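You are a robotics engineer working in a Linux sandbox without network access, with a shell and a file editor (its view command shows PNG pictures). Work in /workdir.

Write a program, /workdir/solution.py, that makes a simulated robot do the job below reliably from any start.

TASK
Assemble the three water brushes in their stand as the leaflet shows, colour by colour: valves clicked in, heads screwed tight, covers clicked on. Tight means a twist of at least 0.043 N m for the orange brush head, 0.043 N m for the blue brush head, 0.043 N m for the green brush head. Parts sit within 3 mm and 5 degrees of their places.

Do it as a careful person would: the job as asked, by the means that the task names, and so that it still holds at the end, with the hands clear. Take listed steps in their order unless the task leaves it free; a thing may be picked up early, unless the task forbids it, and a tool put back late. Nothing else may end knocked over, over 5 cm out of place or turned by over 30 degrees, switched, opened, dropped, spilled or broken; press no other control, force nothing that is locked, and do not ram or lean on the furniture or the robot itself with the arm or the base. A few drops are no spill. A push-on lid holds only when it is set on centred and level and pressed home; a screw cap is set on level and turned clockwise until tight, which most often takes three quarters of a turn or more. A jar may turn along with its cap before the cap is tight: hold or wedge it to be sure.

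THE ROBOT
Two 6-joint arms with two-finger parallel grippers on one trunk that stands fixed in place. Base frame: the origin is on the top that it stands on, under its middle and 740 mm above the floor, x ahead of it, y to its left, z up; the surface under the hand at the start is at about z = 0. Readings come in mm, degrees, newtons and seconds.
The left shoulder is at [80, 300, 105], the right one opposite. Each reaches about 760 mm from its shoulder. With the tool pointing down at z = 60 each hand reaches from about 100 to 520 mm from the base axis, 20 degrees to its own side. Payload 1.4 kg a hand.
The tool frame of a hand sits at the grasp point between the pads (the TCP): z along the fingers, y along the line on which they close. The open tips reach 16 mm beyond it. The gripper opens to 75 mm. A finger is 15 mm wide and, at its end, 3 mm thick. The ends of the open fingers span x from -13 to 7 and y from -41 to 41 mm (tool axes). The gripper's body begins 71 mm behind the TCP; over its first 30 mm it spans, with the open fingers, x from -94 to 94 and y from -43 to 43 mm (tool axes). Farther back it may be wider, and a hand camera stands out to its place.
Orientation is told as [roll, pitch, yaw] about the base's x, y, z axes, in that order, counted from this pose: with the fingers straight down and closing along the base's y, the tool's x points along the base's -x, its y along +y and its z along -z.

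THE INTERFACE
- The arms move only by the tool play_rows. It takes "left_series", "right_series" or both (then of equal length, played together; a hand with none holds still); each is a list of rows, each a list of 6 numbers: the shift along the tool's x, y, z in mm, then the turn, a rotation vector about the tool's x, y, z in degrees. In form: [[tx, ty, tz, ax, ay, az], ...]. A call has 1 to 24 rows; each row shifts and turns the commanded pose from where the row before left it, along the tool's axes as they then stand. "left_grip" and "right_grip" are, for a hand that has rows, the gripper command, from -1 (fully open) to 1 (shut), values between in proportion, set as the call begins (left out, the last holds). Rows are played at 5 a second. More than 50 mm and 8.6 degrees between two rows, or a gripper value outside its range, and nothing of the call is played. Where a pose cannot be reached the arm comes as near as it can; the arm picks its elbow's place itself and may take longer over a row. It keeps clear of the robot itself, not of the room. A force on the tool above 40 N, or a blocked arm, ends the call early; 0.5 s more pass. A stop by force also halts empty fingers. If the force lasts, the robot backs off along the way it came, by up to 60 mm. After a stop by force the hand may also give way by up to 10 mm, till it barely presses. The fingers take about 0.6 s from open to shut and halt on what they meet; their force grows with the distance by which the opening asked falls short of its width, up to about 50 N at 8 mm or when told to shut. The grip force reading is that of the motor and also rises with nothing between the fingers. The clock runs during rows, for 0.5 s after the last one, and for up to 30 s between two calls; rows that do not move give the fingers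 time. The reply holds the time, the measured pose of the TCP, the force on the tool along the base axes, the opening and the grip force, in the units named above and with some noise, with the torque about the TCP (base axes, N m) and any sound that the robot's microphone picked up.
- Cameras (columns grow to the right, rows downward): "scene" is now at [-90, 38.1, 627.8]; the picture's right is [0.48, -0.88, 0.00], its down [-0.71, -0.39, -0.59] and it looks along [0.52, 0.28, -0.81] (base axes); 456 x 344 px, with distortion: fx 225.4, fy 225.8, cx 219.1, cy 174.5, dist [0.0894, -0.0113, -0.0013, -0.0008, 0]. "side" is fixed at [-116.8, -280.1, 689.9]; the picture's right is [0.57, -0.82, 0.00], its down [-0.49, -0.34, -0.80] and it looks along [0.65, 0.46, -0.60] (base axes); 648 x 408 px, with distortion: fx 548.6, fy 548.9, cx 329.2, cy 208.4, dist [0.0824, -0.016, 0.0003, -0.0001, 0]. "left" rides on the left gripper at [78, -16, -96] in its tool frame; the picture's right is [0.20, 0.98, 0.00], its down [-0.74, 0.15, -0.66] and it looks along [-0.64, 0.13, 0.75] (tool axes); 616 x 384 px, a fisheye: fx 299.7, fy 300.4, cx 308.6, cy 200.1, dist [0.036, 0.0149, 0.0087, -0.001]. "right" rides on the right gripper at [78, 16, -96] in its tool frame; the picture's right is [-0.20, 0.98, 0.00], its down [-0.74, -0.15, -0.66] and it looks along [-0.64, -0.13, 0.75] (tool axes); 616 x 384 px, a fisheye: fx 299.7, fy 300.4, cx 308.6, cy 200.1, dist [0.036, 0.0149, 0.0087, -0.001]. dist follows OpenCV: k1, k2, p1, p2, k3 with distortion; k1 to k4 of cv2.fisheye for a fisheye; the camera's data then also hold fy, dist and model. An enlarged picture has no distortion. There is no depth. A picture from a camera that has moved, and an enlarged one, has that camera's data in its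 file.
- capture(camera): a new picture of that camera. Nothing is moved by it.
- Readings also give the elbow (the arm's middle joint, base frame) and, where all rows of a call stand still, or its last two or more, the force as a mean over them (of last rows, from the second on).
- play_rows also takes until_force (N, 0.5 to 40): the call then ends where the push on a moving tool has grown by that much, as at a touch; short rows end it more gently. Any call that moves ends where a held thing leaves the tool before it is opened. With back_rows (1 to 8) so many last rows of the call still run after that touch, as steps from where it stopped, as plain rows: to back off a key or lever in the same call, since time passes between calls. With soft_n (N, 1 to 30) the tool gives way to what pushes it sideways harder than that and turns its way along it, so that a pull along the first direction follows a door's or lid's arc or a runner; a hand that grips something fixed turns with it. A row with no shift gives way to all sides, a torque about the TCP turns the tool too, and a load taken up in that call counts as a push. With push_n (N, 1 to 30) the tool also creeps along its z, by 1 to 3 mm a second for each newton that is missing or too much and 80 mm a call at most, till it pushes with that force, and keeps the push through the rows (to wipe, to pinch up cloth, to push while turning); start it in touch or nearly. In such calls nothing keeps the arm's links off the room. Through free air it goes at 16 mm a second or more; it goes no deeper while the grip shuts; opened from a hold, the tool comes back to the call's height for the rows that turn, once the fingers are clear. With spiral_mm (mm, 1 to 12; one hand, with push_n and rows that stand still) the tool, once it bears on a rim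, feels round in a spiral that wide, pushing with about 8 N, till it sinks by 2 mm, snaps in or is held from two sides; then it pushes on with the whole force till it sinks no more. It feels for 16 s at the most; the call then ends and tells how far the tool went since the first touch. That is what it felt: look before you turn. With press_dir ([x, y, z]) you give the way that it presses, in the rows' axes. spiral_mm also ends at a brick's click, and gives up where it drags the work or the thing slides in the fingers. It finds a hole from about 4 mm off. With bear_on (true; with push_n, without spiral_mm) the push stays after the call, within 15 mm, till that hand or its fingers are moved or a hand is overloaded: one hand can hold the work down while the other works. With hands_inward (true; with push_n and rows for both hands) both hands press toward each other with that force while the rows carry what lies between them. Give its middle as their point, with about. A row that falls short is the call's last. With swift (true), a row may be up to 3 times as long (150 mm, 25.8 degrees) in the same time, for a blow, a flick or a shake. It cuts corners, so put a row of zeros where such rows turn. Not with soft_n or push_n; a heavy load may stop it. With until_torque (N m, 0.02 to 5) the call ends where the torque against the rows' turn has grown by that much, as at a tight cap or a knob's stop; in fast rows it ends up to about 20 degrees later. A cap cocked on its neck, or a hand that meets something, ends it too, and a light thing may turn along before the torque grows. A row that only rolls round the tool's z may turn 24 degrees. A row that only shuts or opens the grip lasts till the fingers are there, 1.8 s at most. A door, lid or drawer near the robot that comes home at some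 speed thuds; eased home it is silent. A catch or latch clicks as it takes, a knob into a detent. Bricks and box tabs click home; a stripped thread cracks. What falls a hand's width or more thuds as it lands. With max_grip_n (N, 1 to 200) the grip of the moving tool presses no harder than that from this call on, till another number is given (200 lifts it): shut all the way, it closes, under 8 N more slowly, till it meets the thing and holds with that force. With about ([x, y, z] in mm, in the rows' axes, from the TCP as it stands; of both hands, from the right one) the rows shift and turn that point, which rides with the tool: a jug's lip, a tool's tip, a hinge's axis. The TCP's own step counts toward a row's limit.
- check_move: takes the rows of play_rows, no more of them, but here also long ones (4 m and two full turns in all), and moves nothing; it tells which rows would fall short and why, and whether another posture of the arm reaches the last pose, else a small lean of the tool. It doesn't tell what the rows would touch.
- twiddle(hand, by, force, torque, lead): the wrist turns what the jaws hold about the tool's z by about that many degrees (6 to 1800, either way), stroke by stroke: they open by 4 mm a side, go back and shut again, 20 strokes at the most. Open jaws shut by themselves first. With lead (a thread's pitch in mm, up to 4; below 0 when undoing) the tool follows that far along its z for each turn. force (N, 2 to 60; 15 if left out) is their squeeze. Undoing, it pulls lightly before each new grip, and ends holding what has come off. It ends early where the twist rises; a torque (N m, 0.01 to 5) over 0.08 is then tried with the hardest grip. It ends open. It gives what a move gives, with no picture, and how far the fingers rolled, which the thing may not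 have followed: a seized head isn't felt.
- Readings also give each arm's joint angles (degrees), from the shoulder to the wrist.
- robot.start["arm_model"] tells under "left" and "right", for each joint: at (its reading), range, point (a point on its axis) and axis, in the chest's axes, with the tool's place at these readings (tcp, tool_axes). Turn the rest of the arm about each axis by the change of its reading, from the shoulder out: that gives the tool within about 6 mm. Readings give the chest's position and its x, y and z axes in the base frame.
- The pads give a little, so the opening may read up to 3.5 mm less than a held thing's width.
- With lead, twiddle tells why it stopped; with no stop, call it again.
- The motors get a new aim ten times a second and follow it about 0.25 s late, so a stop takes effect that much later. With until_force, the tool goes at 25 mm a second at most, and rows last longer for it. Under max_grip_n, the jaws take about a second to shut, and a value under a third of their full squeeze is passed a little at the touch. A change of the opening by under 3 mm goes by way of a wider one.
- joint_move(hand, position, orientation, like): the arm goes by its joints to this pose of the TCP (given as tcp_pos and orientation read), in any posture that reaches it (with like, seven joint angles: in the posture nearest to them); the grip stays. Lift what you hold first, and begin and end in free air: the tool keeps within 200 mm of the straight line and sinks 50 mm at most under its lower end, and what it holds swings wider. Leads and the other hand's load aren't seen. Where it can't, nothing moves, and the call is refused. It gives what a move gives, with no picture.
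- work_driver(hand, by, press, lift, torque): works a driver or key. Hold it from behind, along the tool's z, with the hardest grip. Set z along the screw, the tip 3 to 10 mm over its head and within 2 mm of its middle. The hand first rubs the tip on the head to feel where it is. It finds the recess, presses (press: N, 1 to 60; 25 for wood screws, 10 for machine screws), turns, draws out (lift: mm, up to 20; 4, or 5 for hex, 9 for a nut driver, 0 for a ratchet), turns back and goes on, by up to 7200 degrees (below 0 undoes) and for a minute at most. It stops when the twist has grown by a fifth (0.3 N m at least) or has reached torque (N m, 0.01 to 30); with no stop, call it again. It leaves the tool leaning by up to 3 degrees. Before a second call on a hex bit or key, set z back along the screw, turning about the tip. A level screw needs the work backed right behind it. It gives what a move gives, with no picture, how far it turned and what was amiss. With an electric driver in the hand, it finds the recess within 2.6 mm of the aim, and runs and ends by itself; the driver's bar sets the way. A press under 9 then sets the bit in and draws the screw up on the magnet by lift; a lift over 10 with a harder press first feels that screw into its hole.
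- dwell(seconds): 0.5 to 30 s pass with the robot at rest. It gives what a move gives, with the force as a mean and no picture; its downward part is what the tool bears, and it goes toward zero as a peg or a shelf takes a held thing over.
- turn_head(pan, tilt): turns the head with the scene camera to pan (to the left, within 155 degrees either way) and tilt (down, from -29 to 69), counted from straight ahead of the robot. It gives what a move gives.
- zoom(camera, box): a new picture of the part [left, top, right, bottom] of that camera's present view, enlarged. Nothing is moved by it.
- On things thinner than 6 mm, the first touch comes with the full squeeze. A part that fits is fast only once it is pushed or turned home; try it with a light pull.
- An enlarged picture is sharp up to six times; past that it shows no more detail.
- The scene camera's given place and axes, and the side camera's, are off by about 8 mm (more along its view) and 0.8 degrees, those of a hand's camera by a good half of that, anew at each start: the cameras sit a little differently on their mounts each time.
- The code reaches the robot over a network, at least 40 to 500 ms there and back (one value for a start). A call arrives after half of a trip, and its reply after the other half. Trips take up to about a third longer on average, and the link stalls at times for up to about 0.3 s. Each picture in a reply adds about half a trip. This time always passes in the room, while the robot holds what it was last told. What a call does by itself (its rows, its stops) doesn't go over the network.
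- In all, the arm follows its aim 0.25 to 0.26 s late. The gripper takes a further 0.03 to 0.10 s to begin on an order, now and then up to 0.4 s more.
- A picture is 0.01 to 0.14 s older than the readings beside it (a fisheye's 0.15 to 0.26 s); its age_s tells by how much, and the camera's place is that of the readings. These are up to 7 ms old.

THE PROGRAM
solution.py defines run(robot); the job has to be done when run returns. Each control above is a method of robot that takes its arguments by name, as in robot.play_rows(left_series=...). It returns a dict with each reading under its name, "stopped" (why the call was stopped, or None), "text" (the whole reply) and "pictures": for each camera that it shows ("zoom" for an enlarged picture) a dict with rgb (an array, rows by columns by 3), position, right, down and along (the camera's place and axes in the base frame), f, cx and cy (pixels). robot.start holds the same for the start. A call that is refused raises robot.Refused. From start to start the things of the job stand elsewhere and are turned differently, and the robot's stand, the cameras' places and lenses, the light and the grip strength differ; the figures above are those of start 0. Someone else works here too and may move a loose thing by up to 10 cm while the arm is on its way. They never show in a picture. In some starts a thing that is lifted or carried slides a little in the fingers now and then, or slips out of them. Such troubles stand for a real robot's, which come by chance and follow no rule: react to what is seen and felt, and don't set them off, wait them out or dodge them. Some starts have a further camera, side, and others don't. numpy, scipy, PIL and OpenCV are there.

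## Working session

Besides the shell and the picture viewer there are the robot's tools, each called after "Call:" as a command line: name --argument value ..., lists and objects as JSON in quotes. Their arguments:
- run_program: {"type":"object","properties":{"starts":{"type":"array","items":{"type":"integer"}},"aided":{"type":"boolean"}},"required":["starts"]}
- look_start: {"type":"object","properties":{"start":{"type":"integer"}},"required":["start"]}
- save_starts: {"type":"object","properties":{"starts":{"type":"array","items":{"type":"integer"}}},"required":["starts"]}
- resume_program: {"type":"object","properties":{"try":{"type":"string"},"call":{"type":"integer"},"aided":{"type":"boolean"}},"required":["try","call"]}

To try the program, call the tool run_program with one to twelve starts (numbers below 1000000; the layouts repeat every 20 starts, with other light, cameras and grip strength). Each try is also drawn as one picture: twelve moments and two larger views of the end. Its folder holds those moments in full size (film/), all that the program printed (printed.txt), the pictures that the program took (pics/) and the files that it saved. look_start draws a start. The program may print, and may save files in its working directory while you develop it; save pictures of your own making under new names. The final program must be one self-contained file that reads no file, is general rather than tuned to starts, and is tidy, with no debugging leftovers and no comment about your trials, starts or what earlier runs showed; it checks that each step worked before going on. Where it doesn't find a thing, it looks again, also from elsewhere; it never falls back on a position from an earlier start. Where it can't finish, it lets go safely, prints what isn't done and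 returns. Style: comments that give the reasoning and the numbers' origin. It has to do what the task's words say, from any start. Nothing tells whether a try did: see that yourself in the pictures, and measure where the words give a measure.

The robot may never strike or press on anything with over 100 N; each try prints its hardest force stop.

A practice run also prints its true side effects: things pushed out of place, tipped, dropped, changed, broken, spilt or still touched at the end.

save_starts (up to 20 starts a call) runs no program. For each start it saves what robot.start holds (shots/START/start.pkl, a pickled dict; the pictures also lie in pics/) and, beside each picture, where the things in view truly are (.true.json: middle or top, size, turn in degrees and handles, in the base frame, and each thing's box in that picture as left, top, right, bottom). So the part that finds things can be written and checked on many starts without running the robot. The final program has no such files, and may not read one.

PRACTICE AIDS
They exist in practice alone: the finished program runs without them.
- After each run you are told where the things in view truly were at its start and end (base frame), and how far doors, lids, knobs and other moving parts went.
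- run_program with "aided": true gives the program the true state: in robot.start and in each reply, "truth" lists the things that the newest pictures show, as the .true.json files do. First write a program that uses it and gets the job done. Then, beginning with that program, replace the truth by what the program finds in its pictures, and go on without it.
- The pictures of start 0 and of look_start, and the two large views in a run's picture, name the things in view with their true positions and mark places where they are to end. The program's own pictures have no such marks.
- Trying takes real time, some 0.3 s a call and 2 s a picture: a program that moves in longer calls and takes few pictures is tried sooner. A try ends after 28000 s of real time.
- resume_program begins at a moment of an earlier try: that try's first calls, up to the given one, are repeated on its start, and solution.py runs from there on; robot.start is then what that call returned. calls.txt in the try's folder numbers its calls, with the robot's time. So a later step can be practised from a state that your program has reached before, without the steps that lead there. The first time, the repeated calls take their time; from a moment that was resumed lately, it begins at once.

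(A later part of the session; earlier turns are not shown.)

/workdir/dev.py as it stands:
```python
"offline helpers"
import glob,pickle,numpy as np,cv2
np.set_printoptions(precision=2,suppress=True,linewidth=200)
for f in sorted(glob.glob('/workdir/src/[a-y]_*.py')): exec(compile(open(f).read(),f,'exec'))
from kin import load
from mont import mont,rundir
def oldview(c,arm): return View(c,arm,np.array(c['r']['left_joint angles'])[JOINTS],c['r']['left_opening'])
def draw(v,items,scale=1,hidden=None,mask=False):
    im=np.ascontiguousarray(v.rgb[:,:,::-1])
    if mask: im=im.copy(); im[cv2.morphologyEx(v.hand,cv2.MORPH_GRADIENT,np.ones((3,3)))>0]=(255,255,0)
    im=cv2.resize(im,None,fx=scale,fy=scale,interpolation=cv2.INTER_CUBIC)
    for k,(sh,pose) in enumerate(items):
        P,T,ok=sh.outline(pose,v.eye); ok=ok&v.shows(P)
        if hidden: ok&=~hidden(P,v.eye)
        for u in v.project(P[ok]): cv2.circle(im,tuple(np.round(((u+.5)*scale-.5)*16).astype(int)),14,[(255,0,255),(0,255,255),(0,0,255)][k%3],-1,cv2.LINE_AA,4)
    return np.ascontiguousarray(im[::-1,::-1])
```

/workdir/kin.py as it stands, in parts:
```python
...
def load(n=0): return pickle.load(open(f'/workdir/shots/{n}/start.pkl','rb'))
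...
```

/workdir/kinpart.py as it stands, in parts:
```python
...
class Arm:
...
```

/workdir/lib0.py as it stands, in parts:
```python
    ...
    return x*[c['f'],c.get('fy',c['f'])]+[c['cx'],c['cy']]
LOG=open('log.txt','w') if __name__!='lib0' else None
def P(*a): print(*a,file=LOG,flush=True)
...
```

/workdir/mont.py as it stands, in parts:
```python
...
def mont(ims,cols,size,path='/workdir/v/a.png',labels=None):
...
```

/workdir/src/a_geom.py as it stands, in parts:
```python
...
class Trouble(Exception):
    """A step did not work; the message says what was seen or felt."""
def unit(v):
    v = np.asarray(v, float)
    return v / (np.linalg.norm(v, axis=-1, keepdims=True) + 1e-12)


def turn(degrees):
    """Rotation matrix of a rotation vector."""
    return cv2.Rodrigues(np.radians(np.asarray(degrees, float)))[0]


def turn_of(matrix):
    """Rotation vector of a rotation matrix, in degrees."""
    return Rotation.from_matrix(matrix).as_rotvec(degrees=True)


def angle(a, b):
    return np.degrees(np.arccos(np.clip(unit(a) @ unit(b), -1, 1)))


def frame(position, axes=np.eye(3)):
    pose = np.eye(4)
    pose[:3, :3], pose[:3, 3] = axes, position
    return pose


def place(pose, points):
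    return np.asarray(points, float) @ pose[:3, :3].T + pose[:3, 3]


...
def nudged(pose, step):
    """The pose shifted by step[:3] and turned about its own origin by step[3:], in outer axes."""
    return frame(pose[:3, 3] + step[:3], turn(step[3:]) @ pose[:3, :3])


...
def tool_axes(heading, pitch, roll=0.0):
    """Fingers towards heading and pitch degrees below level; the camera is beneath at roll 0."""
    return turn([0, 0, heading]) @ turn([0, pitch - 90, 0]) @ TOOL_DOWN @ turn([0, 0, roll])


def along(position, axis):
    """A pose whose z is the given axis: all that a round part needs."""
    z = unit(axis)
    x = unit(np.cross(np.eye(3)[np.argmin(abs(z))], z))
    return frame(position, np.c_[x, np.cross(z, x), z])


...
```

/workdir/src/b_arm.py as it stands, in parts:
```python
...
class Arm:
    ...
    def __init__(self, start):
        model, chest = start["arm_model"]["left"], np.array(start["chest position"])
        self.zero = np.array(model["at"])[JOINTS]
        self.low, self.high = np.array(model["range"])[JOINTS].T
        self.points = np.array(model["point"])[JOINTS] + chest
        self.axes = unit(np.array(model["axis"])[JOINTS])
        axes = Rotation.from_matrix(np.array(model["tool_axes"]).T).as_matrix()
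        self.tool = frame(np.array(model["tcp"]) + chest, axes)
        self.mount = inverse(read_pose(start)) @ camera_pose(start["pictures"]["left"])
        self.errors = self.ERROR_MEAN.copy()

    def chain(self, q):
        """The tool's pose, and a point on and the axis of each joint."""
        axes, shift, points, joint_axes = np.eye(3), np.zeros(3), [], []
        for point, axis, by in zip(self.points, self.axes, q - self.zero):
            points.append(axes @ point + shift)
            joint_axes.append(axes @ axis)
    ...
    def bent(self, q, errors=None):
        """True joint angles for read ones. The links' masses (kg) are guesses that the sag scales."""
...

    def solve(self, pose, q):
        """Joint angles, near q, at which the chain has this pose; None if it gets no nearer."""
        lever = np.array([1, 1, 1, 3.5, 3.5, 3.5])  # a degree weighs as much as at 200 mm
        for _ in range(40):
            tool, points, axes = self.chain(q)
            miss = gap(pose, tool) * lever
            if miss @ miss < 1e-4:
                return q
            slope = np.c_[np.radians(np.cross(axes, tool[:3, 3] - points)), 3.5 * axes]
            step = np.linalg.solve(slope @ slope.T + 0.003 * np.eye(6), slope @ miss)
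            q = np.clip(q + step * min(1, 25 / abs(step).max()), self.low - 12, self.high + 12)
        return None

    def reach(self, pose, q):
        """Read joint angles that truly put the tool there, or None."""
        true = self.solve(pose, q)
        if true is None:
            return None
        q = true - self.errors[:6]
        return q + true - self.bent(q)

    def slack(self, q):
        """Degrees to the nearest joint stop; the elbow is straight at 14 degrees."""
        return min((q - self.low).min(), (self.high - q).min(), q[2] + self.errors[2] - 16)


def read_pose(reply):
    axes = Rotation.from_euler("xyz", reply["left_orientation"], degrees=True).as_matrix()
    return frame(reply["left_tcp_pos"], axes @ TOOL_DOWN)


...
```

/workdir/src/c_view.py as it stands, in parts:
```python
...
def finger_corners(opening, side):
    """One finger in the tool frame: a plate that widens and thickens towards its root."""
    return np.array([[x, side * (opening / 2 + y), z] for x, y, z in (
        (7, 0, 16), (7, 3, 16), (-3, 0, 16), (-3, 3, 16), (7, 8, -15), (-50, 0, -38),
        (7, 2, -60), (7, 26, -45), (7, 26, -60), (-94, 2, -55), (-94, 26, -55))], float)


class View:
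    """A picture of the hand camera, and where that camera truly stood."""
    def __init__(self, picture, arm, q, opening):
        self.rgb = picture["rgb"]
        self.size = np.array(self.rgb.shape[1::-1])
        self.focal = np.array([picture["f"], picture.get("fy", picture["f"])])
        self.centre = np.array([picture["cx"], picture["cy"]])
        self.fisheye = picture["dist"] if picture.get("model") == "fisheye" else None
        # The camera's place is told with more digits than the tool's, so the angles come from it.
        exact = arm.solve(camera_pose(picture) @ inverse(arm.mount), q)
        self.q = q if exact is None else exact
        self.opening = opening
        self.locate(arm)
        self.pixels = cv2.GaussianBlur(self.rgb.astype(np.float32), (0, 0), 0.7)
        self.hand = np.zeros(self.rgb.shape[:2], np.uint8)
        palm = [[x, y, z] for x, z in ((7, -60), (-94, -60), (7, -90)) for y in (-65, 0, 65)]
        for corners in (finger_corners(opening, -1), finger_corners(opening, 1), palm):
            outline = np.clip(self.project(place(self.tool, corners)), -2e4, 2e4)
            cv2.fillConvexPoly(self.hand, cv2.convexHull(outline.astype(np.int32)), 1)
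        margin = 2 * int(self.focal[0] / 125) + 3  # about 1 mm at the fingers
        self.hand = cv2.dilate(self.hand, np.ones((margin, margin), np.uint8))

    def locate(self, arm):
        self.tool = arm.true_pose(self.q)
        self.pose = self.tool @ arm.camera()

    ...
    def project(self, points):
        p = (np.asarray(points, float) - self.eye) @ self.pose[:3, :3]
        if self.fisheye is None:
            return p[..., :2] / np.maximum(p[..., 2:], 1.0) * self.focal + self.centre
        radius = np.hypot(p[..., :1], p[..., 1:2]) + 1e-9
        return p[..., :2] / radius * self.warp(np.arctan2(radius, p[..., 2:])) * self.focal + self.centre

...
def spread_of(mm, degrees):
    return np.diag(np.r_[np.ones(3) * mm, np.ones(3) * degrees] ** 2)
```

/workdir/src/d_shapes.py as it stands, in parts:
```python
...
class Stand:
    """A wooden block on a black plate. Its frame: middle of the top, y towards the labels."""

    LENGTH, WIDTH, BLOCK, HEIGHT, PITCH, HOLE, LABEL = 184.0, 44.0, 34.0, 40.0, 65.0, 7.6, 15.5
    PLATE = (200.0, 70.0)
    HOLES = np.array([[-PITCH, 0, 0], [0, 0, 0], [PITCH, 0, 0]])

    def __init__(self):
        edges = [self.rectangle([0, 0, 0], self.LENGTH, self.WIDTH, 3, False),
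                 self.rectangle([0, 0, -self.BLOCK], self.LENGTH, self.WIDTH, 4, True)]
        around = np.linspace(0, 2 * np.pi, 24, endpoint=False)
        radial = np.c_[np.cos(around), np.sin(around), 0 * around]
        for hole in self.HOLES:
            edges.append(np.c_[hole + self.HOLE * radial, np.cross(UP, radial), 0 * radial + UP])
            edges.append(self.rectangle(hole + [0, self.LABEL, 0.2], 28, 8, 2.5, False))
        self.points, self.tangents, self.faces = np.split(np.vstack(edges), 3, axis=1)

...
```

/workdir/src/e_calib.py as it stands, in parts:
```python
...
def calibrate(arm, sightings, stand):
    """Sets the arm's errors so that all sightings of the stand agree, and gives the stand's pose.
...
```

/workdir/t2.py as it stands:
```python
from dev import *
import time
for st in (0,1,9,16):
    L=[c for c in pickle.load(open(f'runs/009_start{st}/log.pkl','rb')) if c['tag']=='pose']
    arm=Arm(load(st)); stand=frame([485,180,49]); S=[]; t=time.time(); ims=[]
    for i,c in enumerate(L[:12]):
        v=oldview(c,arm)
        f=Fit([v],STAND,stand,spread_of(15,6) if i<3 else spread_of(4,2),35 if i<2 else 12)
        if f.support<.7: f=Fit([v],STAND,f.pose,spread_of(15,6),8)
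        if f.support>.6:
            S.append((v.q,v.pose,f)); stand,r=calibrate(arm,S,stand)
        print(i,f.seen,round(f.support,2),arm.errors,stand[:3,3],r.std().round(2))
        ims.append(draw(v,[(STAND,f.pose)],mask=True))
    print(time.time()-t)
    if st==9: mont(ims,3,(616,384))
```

View /workdir/v/a.png

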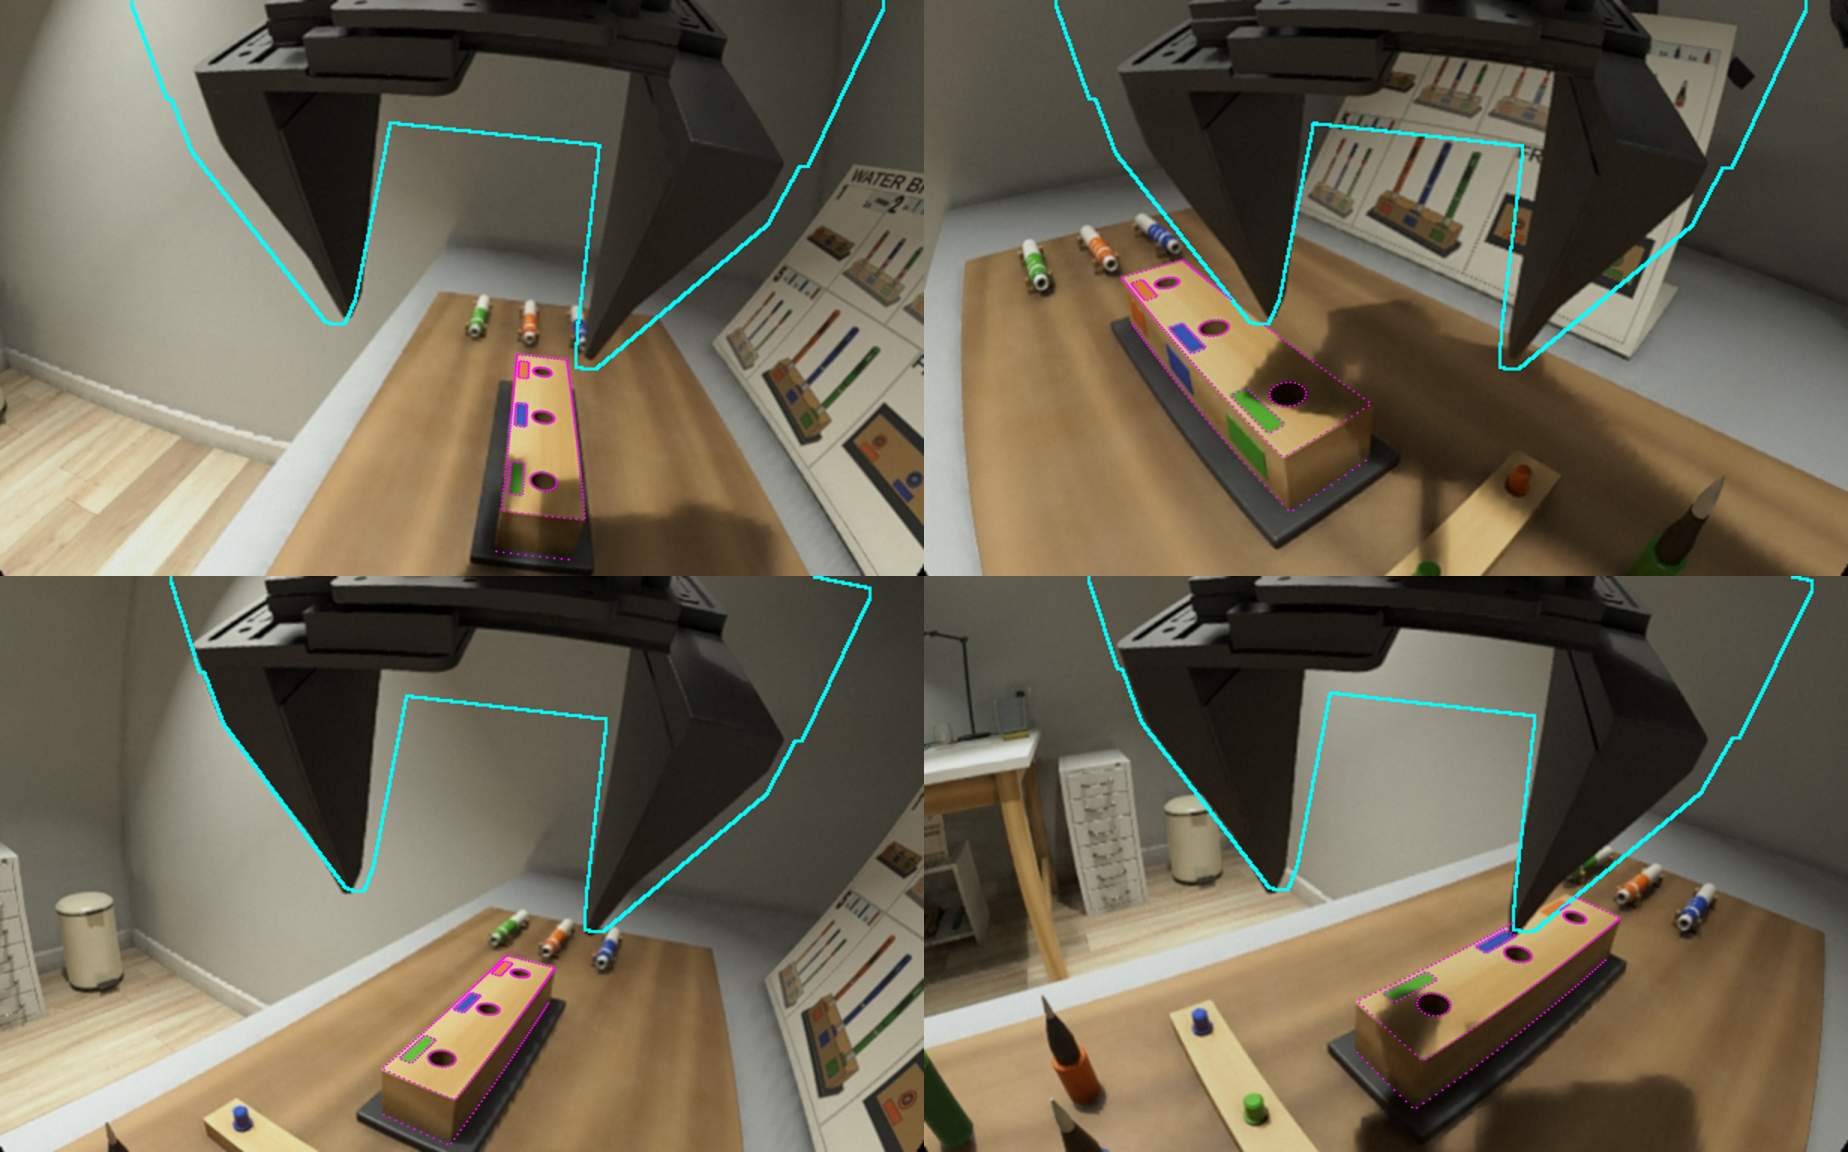

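```bash
cd /workdir; sed -i 's/184.0, 44.0, 34.0, 40.0/184.0, 44.0, 32.0, 40.0/; s/self.LABEL, 0.2\]/self.LABEL, 0.3]/' src/d_shapes.py; python3 t3.py | sed 's/np.float64//g'; python3 t2.py | awk 'NR%13==12||NR%13==7'
```

```text
0 {'L': (0.01), 'W': (0.02), 'Lb': (-0.2), 'Wb': (-0.07), 'zb': (0.6), 'hr': (-0.07), 'hz': (0.07), 'ly': (-0.13), 'lz': (0.05), 'll': (0.02), 'lw': (-0.07)}
1 {'L': (0.06), 'W': (0.1), 'Lb': (-0.2), 'Wb': (-0.12), 'zb': (0.53), 'hr': (-0.18), 'hz': (0.09), 'ly': (-0.13), 'lz': (0.07), 'll': (-0.04), 'lw': (-0.16)}
16 {'L': (0.1), 'W': (0.15), 'Lb': (-0.06), 'Wb': (-0.21), 'zb': (0.42), 'hr': (-0.05), 'hz': (0.02), 'ly': (-0.07), 'lz': (0.0), 'll': (-0.14), 'lw': (-0.16)}
6 352 0.96 [-0.   -0.38 -0.67  1.22  0.29 -3.04  0.02  0.15  1.95  1.54 -8.17  0.02  0.19 -0.03] [480.91 181.36  50.87] 0.61
11 363 0.99 [ 0.   -0.18 -1.05  1.5   0.25 -2.86  0.01  0.16  1.92  1.59 -7.63 -0.01  0.1  -0.03] [481.42 181.64  51.42] 0.79
6 352 0.95 [ 0.   -0.53 -0.26  2.76 -1.45 -1.65  0.03  0.24  2.37 -0.91 -5.89 -0.23  0.19  0.04] [469.35 175.26  49.61] 0.77
11 363 0.99 [ 0.   -0.25 -0.58  3.08 -1.47 -1.43  0.01  0.21  2.17 -0.99 -5.25 -0.28  0.14  0.04] [470.14 175.57  50.7 ] 0.92
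6 352 0.43 [0.  0.  0.  0.  0.  0.  0.  0.3 0.  0.  0.  0.  0.  0. ] [485. 180.  49.] 0.92
11 358 0.5 [0.  0.  0.  0.  0.  0.  0.  0.3 0.  0.  0.  0.  0.  0. ] [485. 180.  49.] 0.92
6 352 0.98 [-0.   -0.52 -0.46  1.01 -0.23  0.36  0.03  0.17 -9.02  2.51 -0.88  0.51  0.64 -0.05] [479.09 177.64  50.04] 0.88
11 363 0.99 [ 0.   -0.21 -0.76  1.22 -0.26  0.53  0.02  0.16 -8.84  2.37 -0.26  0.47  0.53 -0.05] [479.79 177.67  50.08] 0.91
```

```bash
cd /workdir; sed -i 's/184.0, 44.0, 32.0, 40.0/184.0, 44.0, 31.3, 40.0/' src/d_shapes.py; python3 t3.py | sed 's/np.float64//g'; python3 t2.py | awk 'NR%13==12||NR%13==7'; ls runs/006_start0/pics | head -40
```

```text
0 {'L': (0.01), 'W': (0.02), 'Lb': (-0.18), 'Wb': (-0.05), 'zb': (-0.0), 'hr': (-0.07), 'hz': (0.07), 'ly': (-0.13), 'lz': (0.05), 'll': (0.03), 'lw': (-0.07)}
1 {'L': (0.07), 'W': (0.09), 'Lb': (-0.21), 'Wb': (-0.1), 'zb': (-0.06), 'hr': (-0.18), 'hz': (0.09), 'ly': (-0.13), 'lz': (0.07), 'll': (-0.04), 'lw': (-0.16)}
16 {'L': (0.1), 'W': (0.15), 'Lb': (-0.04), 'Wb': (-0.17), 'zb': (-0.17), 'hr': (-0.05), 'hz': (0.02), 'ly': (-0.07), 'lz': (-0.0), 'll': (-0.14), 'lw': (-0.16)}
6 352 0.96 [-0.   -0.26 -0.67  1.37  0.2  -3.11  0.    0.13  2.44  1.42 -7.43 -0.04 -0.03 -0.03] [480.46 181.    51.37] 0.52
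11 363 0.98 [ 0.   -0.09 -1.05  1.72  0.14 -2.89 -0.    0.13  2.29  1.44 -7.01 -0.09 -0.11 -0.03] [480.88 181.33  52.34] 0.66
6 352 0.95 [ 0.   -0.39 -0.28  2.94 -1.54 -1.71  0.02  0.22  2.92 -1.02 -5.09 -0.29 -0.06  0.04] [468.87 175.01  50.1 ] 0.59
11 363 0.99 [ 0.   -0.19 -0.62  3.38 -1.58 -1.47  0.    0.18  2.55 -1.08 -4.56 -0.37 -0.09  0.04] [469.5  175.44  51.9 ] 0.72
6 352 0.45 [0.  0.  0.  0.  0.  0.  0.  0.3 0.  0.  0.  0.  0.  0. ] [485. 180.  49.] 0.72
11 358 0.53 [0.  0.  0.  0.  0.  0.  0.  0.3 0.  0.  0.  0.  0.  0. ] [485. 180.  49.] 0.72
6 352 0.97 [-0.   -0.41 -0.45  1.15 -0.29  0.31  0.02  0.16 -8.52  2.43 -0.33  0.46  0.41 -0.05] [478.57 177.51  50.52] 0.7
11 363 0.99 [ 0.   -0.16 -0.75  1.44 -0.35  0.5   0.01  0.14 -8.51  2.28  0.21  0.39  0.32 -0.05] [479.21 177.56  51.06] 0.7
000_left.json
000_left.png
000_right.json
000_right.png
000_scene.json
000_scene.png
000_side.json
000_side.png
003_zoom.json
003_zoom.png
005_zoom.json
005_zoom.png
006_zoom.json
006_zoom.png
009_zoom.json
009_zoom.png
010_zoom.json
010_zoom.png
012_zoom.json
012_zoom.png
014_zoom.json
014_zoom.png
```

```bash
cd /workdir; cat > src/f_hand.py <<'E'
# ---------------------------------------------------------------- moving the hand

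def hand_points(opening):
    """Points (x, y, z, radius) that cover fingers, palm, wrist and camera, in the tool frame."""
    rows = []
    for side in (-1, 1):
        corners = finger_corners(opening, side)
        for a, b in ((0, 2), (1, 3), (0, 6), (1, 4), (4, 7), (7, 8), (2, 5), (5, 9), (3, 10), (8, 10), (4, 10), (0, 9)):
            steps = 2 + int(np.linalg.norm(corners[a] - corners[b]) / 7)
            rows += [np.r_[p, 0] for p in np.linspace(corners[a], corners[b], steps)]
    rows += [[x, y, -72, 12] for x in np.linspace(-84, -3, 6) for y in np.linspace(-40, 40, 5)]
    rows += [[-44, 0, z, 48] for z in (-115, -155, -195)]
    rows += [[85, -16, -104, 19], [60, -12, -112, 14], [30, -8, -112, 14]]
    return np.array(rows, float)


class Hand:
    """The left hand. aim is the pose the motors were last told, in their own reckoning."""

    def __init__(self, robot):
        self.robot, self.arm = robot, Arm(robot.start)
        self.note(robot.start)
        self.aim = read_pose(robot.start)
        self.wide = self.view(robot.start["pictures"]["left"])

    def note(self, reply):
        self.reply, self.opening = reply, reply["left_opening"]
        q = np.array(reply["left_joint angles"])[JOINTS]
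        exact = self.arm.solve(read_pose(reply), q)
        self.q = q if exact is None else exact

    @property
    def pose(self):
        return self.arm.true_pose(self.q)

    def view(self, picture):
        return View(picture, self.arm, self.q, self.opening)

    def look(self):
        self.wide = self.view(self.robot.capture(camera="left")["pictures"]["left"])
        return self.wide

    def zoom(self, points, margin):
        """An enlarged view that takes in these points, with margin mm to spare."""
        wide = self.wide
        wide.q = self.q
        wide.locate(self.arm)
        uv = wide.project(points)
        spare = margin * wide.focal[0] / np.linalg.norm(points - wide.eye, axis=1).min()
        half = np.clip(np.ptp(uv, axis=0).max() / 2 + spare, 50, 180)  # 50: six times, as sharp as it gets
        middle = np.clip((uv.min(0) + uv.max(0)) / 2, half, wide.size - half)
        box = [int(x) for x in np.r_[middle - half, middle + half]]
        return self.view(self.robot.zoom(camera="left", box=box)["pictures"]["zoom"])

    def play(self, aims, **options):
        """Takes the aim through these poses, a row each. False if the robot stopped short."""
        for first in range(0, len(aims), 24):
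            rows = []
            for aim in aims[first:first + 24]:
                step = inverse(self.aim) @ aim
                rows.append(np.r_[step[:3, 3], turn_of(step[:3, :3])].tolist())
                self.aim = aim
            self.note(self.robot.play_rows(left_series=rows, **options))
            if self.reply["stopped"] or "push_n" in options:
                self.aim = read_pose(self.reply)
            if self.reply["stopped"]:
                return False
        return True

    def grip(self, opening, force=200):
        self.play([self.aim] * 2, left_grip=float(np.clip(1 - opening / 37.5, -1, 1)), max_grip_n=force)

    def aims(self, poses, pace):
        """Rows of at most pace mm and 7 degrees from the present aim through these poses."""
        aims = [self.aim]
        for pose in poses:
            start, step = aims[-1], gap(pose, aims[-1])
            count = int(max(np.linalg.norm(step[:3]) / pace, np.linalg.norm(step[3:]) / 7)) + 1
            aims += [nudged(start, step * (k + 1) / count) for k in range(count)]
        return aims[1:]

    def follow(self, path):
        """Goes through these read joint angles."""
        aims = self.aims([self.arm.chain(q)[0] for q in path], 35)
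        if not self.play(aims + aims[-1:]):
            raise Trouble("the arm was stopped on its way: " + self.reply["stopped"])

    def slide(self, goal, pace=8.0, **options):
        """Goes straight to a true pose nearby, keeping whatever lead the aim has over the tool."""
        q = self.arm.reach(goal, self.q)
        if q is None:
            raise Trouble("the arm does not reach there")
        aims = self.aims([nudged(self.aim, gap(self.arm.chain(q)[0], read_pose(self.reply)))], pace)
        return self.play(aims + aims[-1:], **options)

    def settle(self, goal, point=(0, 0, 0), within=(0.4, 1.0), tries=10):
        """Brings a point of the tool to where goal puts it, within (level, upright) mm.

        The joints stick by up to half a degree, so the aim is nudged on by most of the miss.
        """
        for _ in range(tries):
            pose = self.pose
            miss, tilt = place(goal, point) - place(pose, point), gap(goal, pose)[3:]
            if np.hypot(*miss[:2]) < within[0] and abs(miss[2]) < within[1] and np.linalg.norm(tilt) < 1.2:
                return True
            axes = turn(tilt * (0.6 if np.linalg.norm(tilt) > 0.7 else 0)) @ pose[:3, :3]
            self.slide(frame(place(pose, point) + 0.75 * miss - axes @ point, axes))
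        return False


E
cat > src/g_room.py <<'E'
# ---------------------------------------------------------------- what stands where

class Thing:
    """A part of a brush, and where it was last seen."""

    def __init__(self, colour, kind, shape):
        self.colour, self.kind, self.shape, self.pose = colour, kind, shape, None

    def __str__(self):
        return f"{self.colour} {self.kind}"

    def middle(self):
        return place(self.pose, [0, 0, self.shape.length / 2])


class Room:
    """The things on the board, as obstacles."""

    def __init__(self):
        self.stand = None
        self.things = {(colour, kind): Thing(colour, kind, shape) for colour in COLOURS
                       for kind, shape in (("barrel", BARREL), ("valve", VALVE), ("head", HEAD), ("cover", COVER))}

    @property
    def floor(self):
        """The board's height; before the stand is found, that of the table with a board on it."""
        return 10.0 if self.stand is None else self.stand[2, 3] - Stand.HEIGHT

    def clearance(self, points, apart=()):
        """How far balls (x, y, z, radius) keep from everything but the things in apart."""
        at, radii = points[..., :3], points[..., 3]
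        distance = at[..., 2] - self.floor
        if self.stand is not None:
            local = place(inverse(self.stand), at)
            for half, top in (((Stand.LENGTH / 2, Stand.WIDTH / 2), 0), (np.divide(Stand.PLATE, 2), -Stand.BLOCK)):
                outside = np.concatenate([abs(local[..., :2]) - half, local[..., 2:] - top], -1)
                distance = np.minimum(distance, np.linalg.norm(np.maximum(outside, 0), axis=-1)
                                      + np.minimum(outside.max(-1), 0))
        for thing in self.things.values():
            if thing.pose is not None and thing not in apart:
                local = place(inverse(thing.pose), at)
                length = thing.shape.length + (BRISTLES if thing.kind == "head" else 0)
                out = np.hypot(local[..., 0], local[..., 1]) - thing.shape.radius
                beyond = abs(local[..., 2] - length / 2) - length / 2
                distance = np.minimum(distance, np.hypot(np.maximum(out, 0), np.maximum(beyond, 0))
                                      + np.minimum(np.maximum(out, beyond), 0))
        return (distance - radii).min()


BRISTLES = 17.0


def carried(pose, points):
    return np.c_[place(pose, points[:, :3]), points[:, 3]]


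def postures(arm, pose):
    """Read joint angles for a true pose with some room to the stops, or None."""
    bearing = np.degrees(np.arctan2(*(pose[:2, 3] - arm.points[0, :2])[::-1]))
    heading = np.degrees(np.arctan2(pose[1, 2], pose[0, 2])) - bearing
    for roll in (0, 80, -80):
        q = arm.reach(pose, np.array([-bearing, 25, 70, 50, 90 - 0.4 * heading, roll]))
        if q is not None and arm.slack(q) > 2:
            return q
    return None


def route(arm, room, start, goal, points, apart=(), margin=18.0):
    """Joint angles from start to goal, with shoulder and elbow raised as little as keeps clear."""
    def clear(path):
        return min(room.clearance(carried(arm.true_pose(q), points), apart) for q in path)

    def leg(a, b):
        return list(np.linspace(a, b, int(abs(b - a).max() / 3) + 2)[1:])

    def raised(q, by):
        return np.r_[q[0], q[1] - 0.6 * by, max(q[2] - by, min(q[2], 30)), q[3:]]

    least = [min(margin, clear([q]) - 1) for q in (start, goal)]
    for a, b in sorted(itertools.product((0, 6, 12, 20, 30), repeat=2), key=sum):
        rise, level, sink = leg(start, raised(start, a)), leg(raised(start, a), raised(goal, b)), leg(raised(goal, b), goal)
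        if clear(level) >= min(margin, max(least) + a + b) and clear(rise) >= least[0] and clear(sink) >= least[1]:
            return rise + level + sink
    raise Trouble("there is no clear way for the arm")


E
cat > src/z_dev.py <<'E'
import pickle
np.set_printoptions(precision=2,suppress=True,linewidth=200)
LOG=open('log.txt','w')
def P(*a): print(*a,file=LOG,flush=True)
KEEP=[]
_note=Hand.note
def note(s,r):
    _note(s,r)
    extra=[l for l in r['text'].split('\n') if l and not l.startswith(('time_s','left_','right_','chest','head pan','left joints allow'))]
    P('   .',r['time_s'],r['stopped'] or '',s.pose[:3,3],'lead',(s.aim[:3,3]-np.array(r['left_tcp_pos'])).round(1) if hasattr(s,'aim') else '','F',r['left_contact_force'],r['left_wrist_torque'],'g',r['left_opening'],r['left_gripper_force'],' | '.join(extra)[:400])
Hand.note=note
def keep(v,tag='',**k):
    KEEP.append(dict(rgb=v.rgb,focal=v.focal,centre=v.centre,fisheye=v.fisheye,q=v.q,opening=v.opening,pose=v.pose,tool=v.tool,tag=tag,**k)); P('pic',len(KEEP)-1,tag); return v
def save(**k): pickle.dump(dict(k,pics=KEEP),open('keep.pkl','wb'))
def truthy(room):
    T={'barrel':dict(blue=(721,129),orange=(721,189),green=(721,249)),'valve':dict(orange=(335,130),green=(335,190),blue=(335,250)),
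       'head':dict(green=(270,130),blue=(270,190),orange=(270,250)),'cover':dict(blue=(205,130),orange=(205,190),green=(205,250))}
    W=room.stand@inverse(frame([485,180,49]))
    for (c,k),t in room.things.items():
        x,y=T[k][c]; t.pose=W@(along([x+52,y,22],[-1,0,0]) if k=='barrel' else frame([x,y,10 if k=='valve' else 9]))
def sight_pose(arm,target,axes,distance,beyond=18):
    cam=arm.camera(); ray=axes@cam[:3,:3]@turn([beyond,0,0])@UP
    return frame(target-distance*ray-axes@cam[:3,3],axes)
CAL=[(-10,66,0,230),(-55,60,0,210),(40,58,0,210),(-88,50,180,250),(-80,62,0,200),(0,48,0,220),(-85,70,180,230),(-30,55,45,210)]
def devcal(hand,room):
    arm=hand.arm; S=[]; room.stand=frame([485,180,49]); truthy(room)
    for i,(h,p,r,d) in enumerate(CAL):
        pose=sight_pose(arm,room.stand[:3,3],tool_axes(h,p,r),d); q=postures(arm,pose)
        if q is None or room.clearance(carried(pose,hand_points(75)))<25: P('skip',i); continue
        hand.follow(route(arm,room,hand.q,q,hand_points(75),margin=40)); v=keep(hand.look(),'cal')
        best=None
        for roll in ((-6,-3,0,3,6) if len(S)<2 else (0,)):
          for dz in ((-20,0,20) if len(S)<1 else (0,)):
            ray=unit(room.stand[:3,3]-v.eye)
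            f=Fit([v],STAND,nudged(room.stand,np.r_[ray*dz,ray*roll]),spread_of(15,6) if len(S)<3 else spread_of(4,2),45 if len(S)<2 else 12)
            if best is None or f.support>best.support: best=f
        f=Fit([v],STAND,best.pose,spread_of(15,6),3)
        if f.support>.75: S.append((v.q,v.pose,f)); room.stand,res=calibrate(arm,S,room.stand); truthy(room); P('cal',f.support,arm.errors,room.stand[:3,3],res.std())
        else: P('cal failed',f.support)
E
cat >> dev.py <<'E'
def kept(n,st=None):
    d=glob.glob(f'/workdir/runs/{int(n):03d}_*' if st is None else f'/workdir/runs/{int(n):03d}_start{st}')[0]
    K=pickle.load(open(d+'/keep.pkl','rb')); return K
class _A:
    def __init__(s,d): s.d=d; s.mount=np.eye(4)
    def solve(s,*a): return None
    def true_pose(s,q): return s.d['tool']
    def camera(s): return inverse(s.d['tool'])@s.d['pose']
def view_of(d):
    pic=dict(rgb=d['rgb'],f=d['focal'][0],fy=d['focal'][1],cx=d['centre'][0],cy=d['centre'][1],position=d['pose'][:3,3],right=d['pose'][:3,0],down=d['pose'][:3,1],along=d['pose'][:3,2])
    if d['fisheye'] is not None: pic.update(model='fisheye',dist=d['fisheye'])
    return View(pic,_A(d),d['q'],d['opening'])
def show(K,idx,cols=3,size=(560,560),path='/workdir/v/a.png'):
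    ims=[]
    for i in idx:
        d=K['pics'][i]; ims.append(np.ascontiguousarray(d['rgb'][:,:,::-1]) if d.get('plain') else draw(view_of(d),[(globals()[n],p) for n,p in d.get('items',[])]))
    mont(ims,cols,size,path,labels=[f"{i} {K['pics'][i]['tag']}" for i in idx])
E
cat > t4.py <<'E'
from dev import *
exec(open('src/z_dev.py').read().replace("open('log.txt','w')","None"))
arm=Arm(load(0)); room=Room(); room.stand=frame([485,180,49]); truthy(room)
for h,p,r,d in CAL:
    pose=sight_pose(arm,room.stand[:3,3],tool_axes(h,p,r),d); print((h,p,r,d),pose[:3,3],postures(arm,pose),room.clearance(carried(pose,hand_points(75))).round())
import time;t=time.time()
print('max pitch at holes')
for x in (420,485,550):
  for z in (135,150,175,200,230):
    print(x,z,[max([p for p in range(30,91,2) if postures(arm,frame([x,180,z],tool_axes(h,p))) is not None],default=0) for h in (-90,-60,-30,0,30,60,90)])
print(time.time()-t)
E
python3 t4.py
```

```text
(-10, 66, 0, 230) [428.71 187.77 149.89] [17.47 12.52 83.93 58.   93.04  6.83] 84.0
(-55, 60, 0, 210) [455.22 221.6  131.33] [  6.43  16.08  84.24  57.07  67.99 -44.46] 65.0
(40, 58, 0, 210) [443.98 144.88 129.5 ] [ 28.56  23.4   74.5   67.6  119.56  65.16] 63.0
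(-88, 50, 180, 250) [486.22 251.8  163.3 ] None 108.0
(-80, 62, 0, 200) [478.22 219.96 126.76] [  5.76  30.24  64.12  75.83  63.15 -72.28] 61.0
(0, 48, 0, 220) [408.83 178.67 123.15] [ 24.19  -4.46 114.37  28.86 105.92  18.46] 53.0
(-85, 70, 180, 230) [484.57 209.31 161.02] None 96.0
(-30, 55, 45, 210) [435.96 210.44 126.87] [ 15.23  -0.34 108.44  36.    81.6  -57.19] 45.0
max pitch at holes
420 135 [90, 88, 86, 86, 88, 90, 90]
420 150 [82, 84, 84, 84, 84, 80, 90]
420 175 [66, 78, 80, 80, 78, 0, 0]
420 200 [0, 72, 76, 74, 70, 0, 0]
420 230 [0, 64, 70, 68, 62, 0, 0]
485 135 [64, 78, 78, 78, 78, 60, 0]
485 150 [52, 74, 76, 76, 74, 42, 0]
485 175 [0, 68, 72, 72, 68, 0, 0]
485 200 [0, 64, 68, 68, 62, 0, 0]
485 230 [0, 56, 64, 62, 56, 0, 0]
550 135 [0, 62, 68, 68, 64, 0, 0]
550 150 [0, 60, 66, 66, 60, 0, 0]
550 175 [0, 56, 62, 62, 56, 0, 0]
550 200 [0, 50, 58, 58, 52, 0, 0]
550 230 [0, 44, 52, 54, 44, 0, 0]
54.357208251953125
```

```bash
cd /workdir; python3 - <<'E'
import re
s=open('src/b_arm.py').read()
a=s.index('    def solve(self'); b=s.index('    def slack(self')
s=s[:a]+'''    def closed_form(self, pose):
        """Joint angles for an arm whose three pitch axes are exactly parallel, elbow up."""
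        base, shoulder, elbow, wrist = self.square
        fingers, centre = pose[:3, 2], place(pose, self.wrist_centre)
        bearing = np.arctan2(centre[1] - base[1], centre[0] - base[0])
        out, left = np.array([np.cos(bearing), np.sin(bearing), 0]), np.array([-np.sin(bearing), np.cos(bearing), 0])
        # In the arm's plane, as complex numbers: outward + i * upward.
        way = complex(fingers @ out, fingers[2])
        span = complex((centre - base) @ out - (shoulder - base)[0], centre[2] - shoulder[2])
        span -= self.wrist_link * way / abs(way)
        upper, fore = (complex(v[0], v[2]) for v in (elbow - shoulder, wrist - elbow))
        cosine = (abs(span) ** 2 - abs(upper) ** 2 - abs(fore) ** 2) / (2 * abs(upper * fore))
        if abs(cosine) > 1:
            return None
        bend = np.arccos(cosine)
        lean = -np.angle(span / (abs(upper) + abs(fore) * np.exp(-1j * bend)) / upper)
        fold = bend + np.angle(fore / upper)
        yaw_axis = unit(np.cross(left, fingers))
        q = np.degrees([-bearing, lean, fold + np.pi / 2, np.angle(np.exp(-1j * (lean + fold)) / way),
                        np.arccos(np.clip(-fingers @ left, -1, 1)),
                        np.arctan2(-yaw_axis @ pose[:3, 1], yaw_axis @ pose[:3, 0])])
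        return q

    def solve(self, pose):
        """Joint angles at which the chain has this pose; None if it is too far away."""
        q = self.closed_form(pose)
        again = None if q is None else self.closed_form(self.chain(q)[0])
        return None if again is None else 2 * q - again

    def reach(self, pose, slack=-5):
        """Read joint angles that truly put the tool there and keep slack degrees from the stops."""
        true = self.solve(pose)
        if true is None:
            return None
        q = true - self.errors[:6]
        q = q + true - self.bent(q)
        return q if self.slack(q) > slack else None

'''+s[b:]
s=s.replace('''        self.errors = self.ERROR_MEAN.copy()
''','''        self.errors = self.ERROR_MEAN.copy()
        # Upper arm upright, forearm level, fingers down: from here the links' sizes are read.
        tool, points, _ = self.chain(np.array([0, 0, 90, 90, 90, 0]))
        self.square = points[:4]
        self.wrist_link = points[3, 2] - points[4, 2]
        self.wrist_centre = place(inverse(tool), points[3] - self.wrist_link * UP)
''')
open('src/b_arm.py','w').write(s)
for f in ('src/c_view.py','src/f_hand.py','src/g_room.py','src/z_dev.py','t4.py'):
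    s=open(f).read()
    s=s.replace('inverse(arm.mount), q)','inverse(arm.mount))').replace('solve(read_pose(reply), q)','solve(read_pose(reply))').replace('reach(goal, self.q)','reach(goal)')
    if 'def postures' in s: s=s[:s.index('def postures')]+s[s.index('def route'):]
    s=s.replace('postures(arm,pose)','arm.reach(pose,2)').replace('postures(arm,frame([x,180,z],tool_axes(h,p)))','arm.reach(frame([x,180,z],tool_axes(h,p)),2)')
    open(f,'w').write(s)
E
python3 - <<'E'
from dev import *
arm=Arm(load(3)); rng=np.random.default_rng(0)
for i in range(6):
    q=rng.uniform([-30,-20,25,-60,20,-110],[60,70,140,80,160,110]); T=arm.chain(q)[0]; print(q,arm.closed_form(T)-q,(arm.solve(T)-q)*100)
E
```

```text
[ 27.33   4.28  29.71 -57.69 133.86  90.81] [  -0.01   -0.06    0.1    -0.03   -0.   -181.62] [     1.97     -7.13     11.11     -5.7      -0.79 -36320.59]
[  24.6    45.65   87.52   70.91  134.22 -109.4 ] [ -0.01  -0.02   0.01  -0.01   0.   218.81] [   -0.45    -4.13     5.04    -1.32     0.19 43763.01]
[ 47.17 -16.98 108.91 -35.41 140.85   9.12] [  0.     0.01  -0.02   0.     0.   -18.23] [    0.11    -0.11    -0.55     0.59     0.09 -3645.99]
[ -3.03  18.04  28.26 -42.6  113.89  32.38] [  0.01   0.01  -0.03   0.02  -0.   -64.74] [     0.54     -3.29      4.6      -1.53      0.03 -12948.37]
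[ 25.38  14.53 139.68  77.32 115.98  33.1 ] [  0.01   0.02   0.    -0.01  -0.02 -66.21] [     0.69      2.79     -0.78     -1.79     -0.54 -13242.43]
[ 31.96  15.    40.54  41.01  93.55 -41.75] [ 0.   -0.02  0.05 -0.03  0.   83.5 ] [   -0.53    -4.93    11.12    -6.21    -0.53 16699.25]
```

```bash
cd /workdir; sed -i 's/np.arctan2(-yaw_axis @ pose\[:3, 1\]/np.arctan2(yaw_axis @ pose[:3, 1]/' src/b_arm.py; python3 - <<'E'
from dev import *
arm=Arm(load(3)); rng=np.random.default_rng(0)
for i in range(6):
    q=rng.uniform([-30,-20,25,-60,20,-110],[60,70,140,80,160,110]); T=arm.chain(q)[0]; print(q,arm.closed_form(T)-q,(arm.solve(T)-q)*100)
E
python3 t4.py; python3 - <<'E'
from dev import *
arm=Arm(load(3))
for x in (420,485,550):
  for h in (-120,-110,-100,-90,-80,-70,-60,70,80,90,100,110,120,130):
    for p in (45,):
      q=[arm.reach(frame([x,180,z],tool_axes(h,p,180)),-50) for z in (112,160)]
      if q[0] is not None and arm.slack(q[0])>-10: print(x,h,p,*q)
E
```

```text
[ 27.33   4.28  29.71 -57.69 133.86  90.81] [-0.01 -0.06  0.1  -0.03 -0.    0.  ] [ 0.   -0.03  0.06 -0.03 -0.   -0.  ]
[  24.6    45.65   87.52   70.91  134.22 -109.4 ] [-0.01 -0.02  0.01 -0.01  0.   -0.02] [ 0. -0.  0. -0. -0.  0.]
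[ 47.17 -16.98 108.91 -35.41 140.85   9.12] [ 0.    0.01 -0.02  0.    0.   -0.01] [ 0. -0.  0. -0.  0. -0.]
[ -3.03  18.04  28.26 -42.6  113.89  32.38] [ 0.01  0.01 -0.03  0.02 -0.   -0.02] [-0.   -0.    0.01 -0.    0.    0.  ]
[ 25.38  14.53 139.68  77.32 115.98  33.1 ] [ 0.01  0.02  0.   -0.01 -0.02  0.01] [-0. -0.  0. -0.  0.  0.]
[ 31.96  15.    40.54  41.01  93.55 -41.75] [ 0.   -0.02  0.05 -0.03  0.   -0.  ] [ 0.   -0.    0.01 -0.    0.    0.  ]
(-10, 66, 0, 230) [428.71 187.77 149.89] [17.47 12.52 83.93 58.   93.04  6.83] 84.0
(-55, 60, 0, 210) [455.22 221.6  131.33] [  6.43  16.08  84.24  57.07  67.99 -44.46] 65.0
(40, 58, 0, 210) [443.98 144.88 129.5 ] [ 28.56  23.4   74.5   67.6  119.56  65.16] 63.0
(-88, 50, 180, 250) [486.22 251.8  163.3 ] None 108.0
(-80, 62, 0, 200) [478.22 219.96 126.76] [  5.76  30.24  64.12  75.83  63.15 -72.28] 61.0
(0, 48, 0, 220) [408.83 178.67 123.15] [ 24.19  -4.46 114.37  28.86 105.92  18.46] 53.0
(-85, 70, 180, 230) [484.57 209.31 161.02] None 96.0
(-30, 55, 45, 210) [435.96 210.44 126.87] [ 15.23  -0.33 108.44  36.    81.6  -57.19] 45.0
max pitch at holes
420 135 [90, 88, 86, 86, 88, 90, 90]
420 150 [82, 84, 84, 84, 84, 80, 90]
420 175 [66, 78, 80, 80, 78, 0, 0]
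420 200 [0, 72, 76, 74, 70, 0, 0]
420 230 [0, 64, 70, 68, 62, 0, 0]
485 135 [64, 78, 78, 78, 78, 60, 0]
485 150 [52, 74, 76, 76, 74, 42, 0]
485 175 [0, 68, 72, 72, 68, 0, 0]
485 200 [0, 64, 68, 68, 62, 0, 0]
485 230 [0, 56, 64, 62, 56, 0, 0]
550 135 [0, 62, 68, 68, 64, 0, 0]
550 150 [0, 60, 66, 66, 60, 0, 0]
550 175 [0, 56, 62, 62, 56, 0, 0]
550 200 [0, 50, 58, 58, 52, 0, 0]
550 230 [0, 44, 52, 54, 44, 0, 0]
1.044954776763916
420 -110 45 [-2.72 39.81 71.77 88.18 49.3  59.36] [-2.72 38.92 62.29 98.53 49.3  59.36]
420 -100 45 [-3.89 31.72 84.18 76.19 46.66 70.72] [-3.89 30.06 75.67 86.33 46.66 70.72]
420 -90 45 [-4.52 23.68 95.82 63.57 45.18 83.61] [-4.52 21.46 87.72 73.83 45.18 83.61]
420 -80 45 [ -4.49  15.7  106.74  50.58  45.27  97.77] [-4.49 13.02 98.77 61.16 45.27 97.77]
420 -70 45 [ -3.61   8.01 116.75  37.94  47.29 112.58] [ -3.61   4.9  108.73  48.98  47.29 112.58]
420 -60 45 [ -1.71   0.91 125.5   26.64  51.49 127.27] [ -1.71  -2.59 117.33  38.21  51.49 127.27]
420 70 45 [ 40.04  37.31  75.69  84.53 131.63 -62.72] [ 40.04  36.14  66.6   94.77 131.63 -62.72]
420 80 45 [ 38.57  45.55  62.47  96.19 128.4  -52.41] [ 38.57  45.51  51.61 107.08 128.4  -52.41]
485 -100 45 [-3.33 48.02 56.78 86.74 46.53 71.47] [-3.33 49.02 44.08 98.46 46.53 71.47]
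485 -90 45 [-3.83 37.87 73.76 70.7  45.13 84.58] [-3.83 36.96 64.28 81.07 45.13 84.58]
485 -80 45 [-3.76 29.02 87.85 55.39 45.34 98.79] [-3.76 27.19 79.47 65.55 45.34 98.79]
485 -70 45 [ -2.98  21.16  99.91  41.03  47.46 113.4 ] [ -2.98  18.67  92.01  51.36  47.46 113.4 ]
485 -60 45 [ -1.4   14.35 110.04  28.4   51.63 127.63] [ -1.4   11.31 102.32  39.08  51.63 127.63]
485 70 45 [ 34.77  49.83  53.64  89.39 133.14 -69.55] [ 34.77  51.44  39.8  101.66 133.14 -69.55]
550 -90 45 [-3.33 58.27 37.47 86.06 45.1  85.29] None
550 -80 45 [-3.23 44.48 62.54 64.66 45.4  99.52] [-3.23 44.66 51.32 75.71 45.4  99.52]
550 -70 45 [ -2.54  35.03  78.95  47.69  47.58 113.97] [ -2.54  33.64  70.13  57.86  47.58 113.97]
550 -60 45 [ -1.18  27.64  91.45  33.51  51.72 127.89] [ -1.18  25.41  83.53  43.6   51.72 127.89]
```

```bash
cd /workdir; cat > e1.py <<'E'
def run(robot):
    hand=Hand(robot); room=Room(); arm=hand.arm
    devcal(hand,room)
    def see(t,specs,pts=None):
        pts=place(t.pose,[[0,0,0],[0,0,t.shape.length]] if pts is None else pts)
        for h,p,r,d in specs:
            pose=sight_pose(arm,pts.mean(0),tool_axes(h,p,r),d,14); q=arm.reach(pose,2)
            if q is None or room.clearance(carried(pose,hand_points(75)))<8: P('skip',t,h,p,r,q); continue
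            hand.follow(route(arm,room,hand.q,q,hand_points(75))); keep(hand.look(),'wide')
            keep(hand.zoom(pts,12),str(t),items=[(t.kind.upper(),t.pose)])
    T=room.things
    see(T['blue','valve'],[(-70,55,0,165),(20,70,0,165),(-30,70,0,165)])
    see(T['orange','head'],[(-70,55,0,170),(-100,50,0,170),(-30,80,0,170)])
    see(T['green','cover'],[(-70,55,0,170),(-100,50,0,170),(-30,80,0,170)])
    for g in (75,20,8):
        hand.grip(g); keep(hand.look(),'wide')
        for s in ((-1,1) if g>50 else (0,)): keep(hand.zoom(place(hand.pose,[[7,s*g/2,5]]),22),'tips %d'%g)
    hand.grip(75)
    see(T['green','barrel'],[(0,50,0,180),(-35,45,0,200),(-55,38,0,220),(-45,30,90,170),(-45,35,110,170),(-45,30,140,170),(-20,30,100,170)])
    see(T['green','barrel'],[(0,52,0,160),(-35,45,0,170)],[[0,0,104],[0,0,70]])
    save(errors=arm.errors,stand=room.stand)
E
cat > mk.sh <<'E'
#!/bin/bash
cat /workdir/src/[a-z]_*.py "$@" > /workdir/solution.py
E
./mk.sh e1.py
```

```text
(no output)
```

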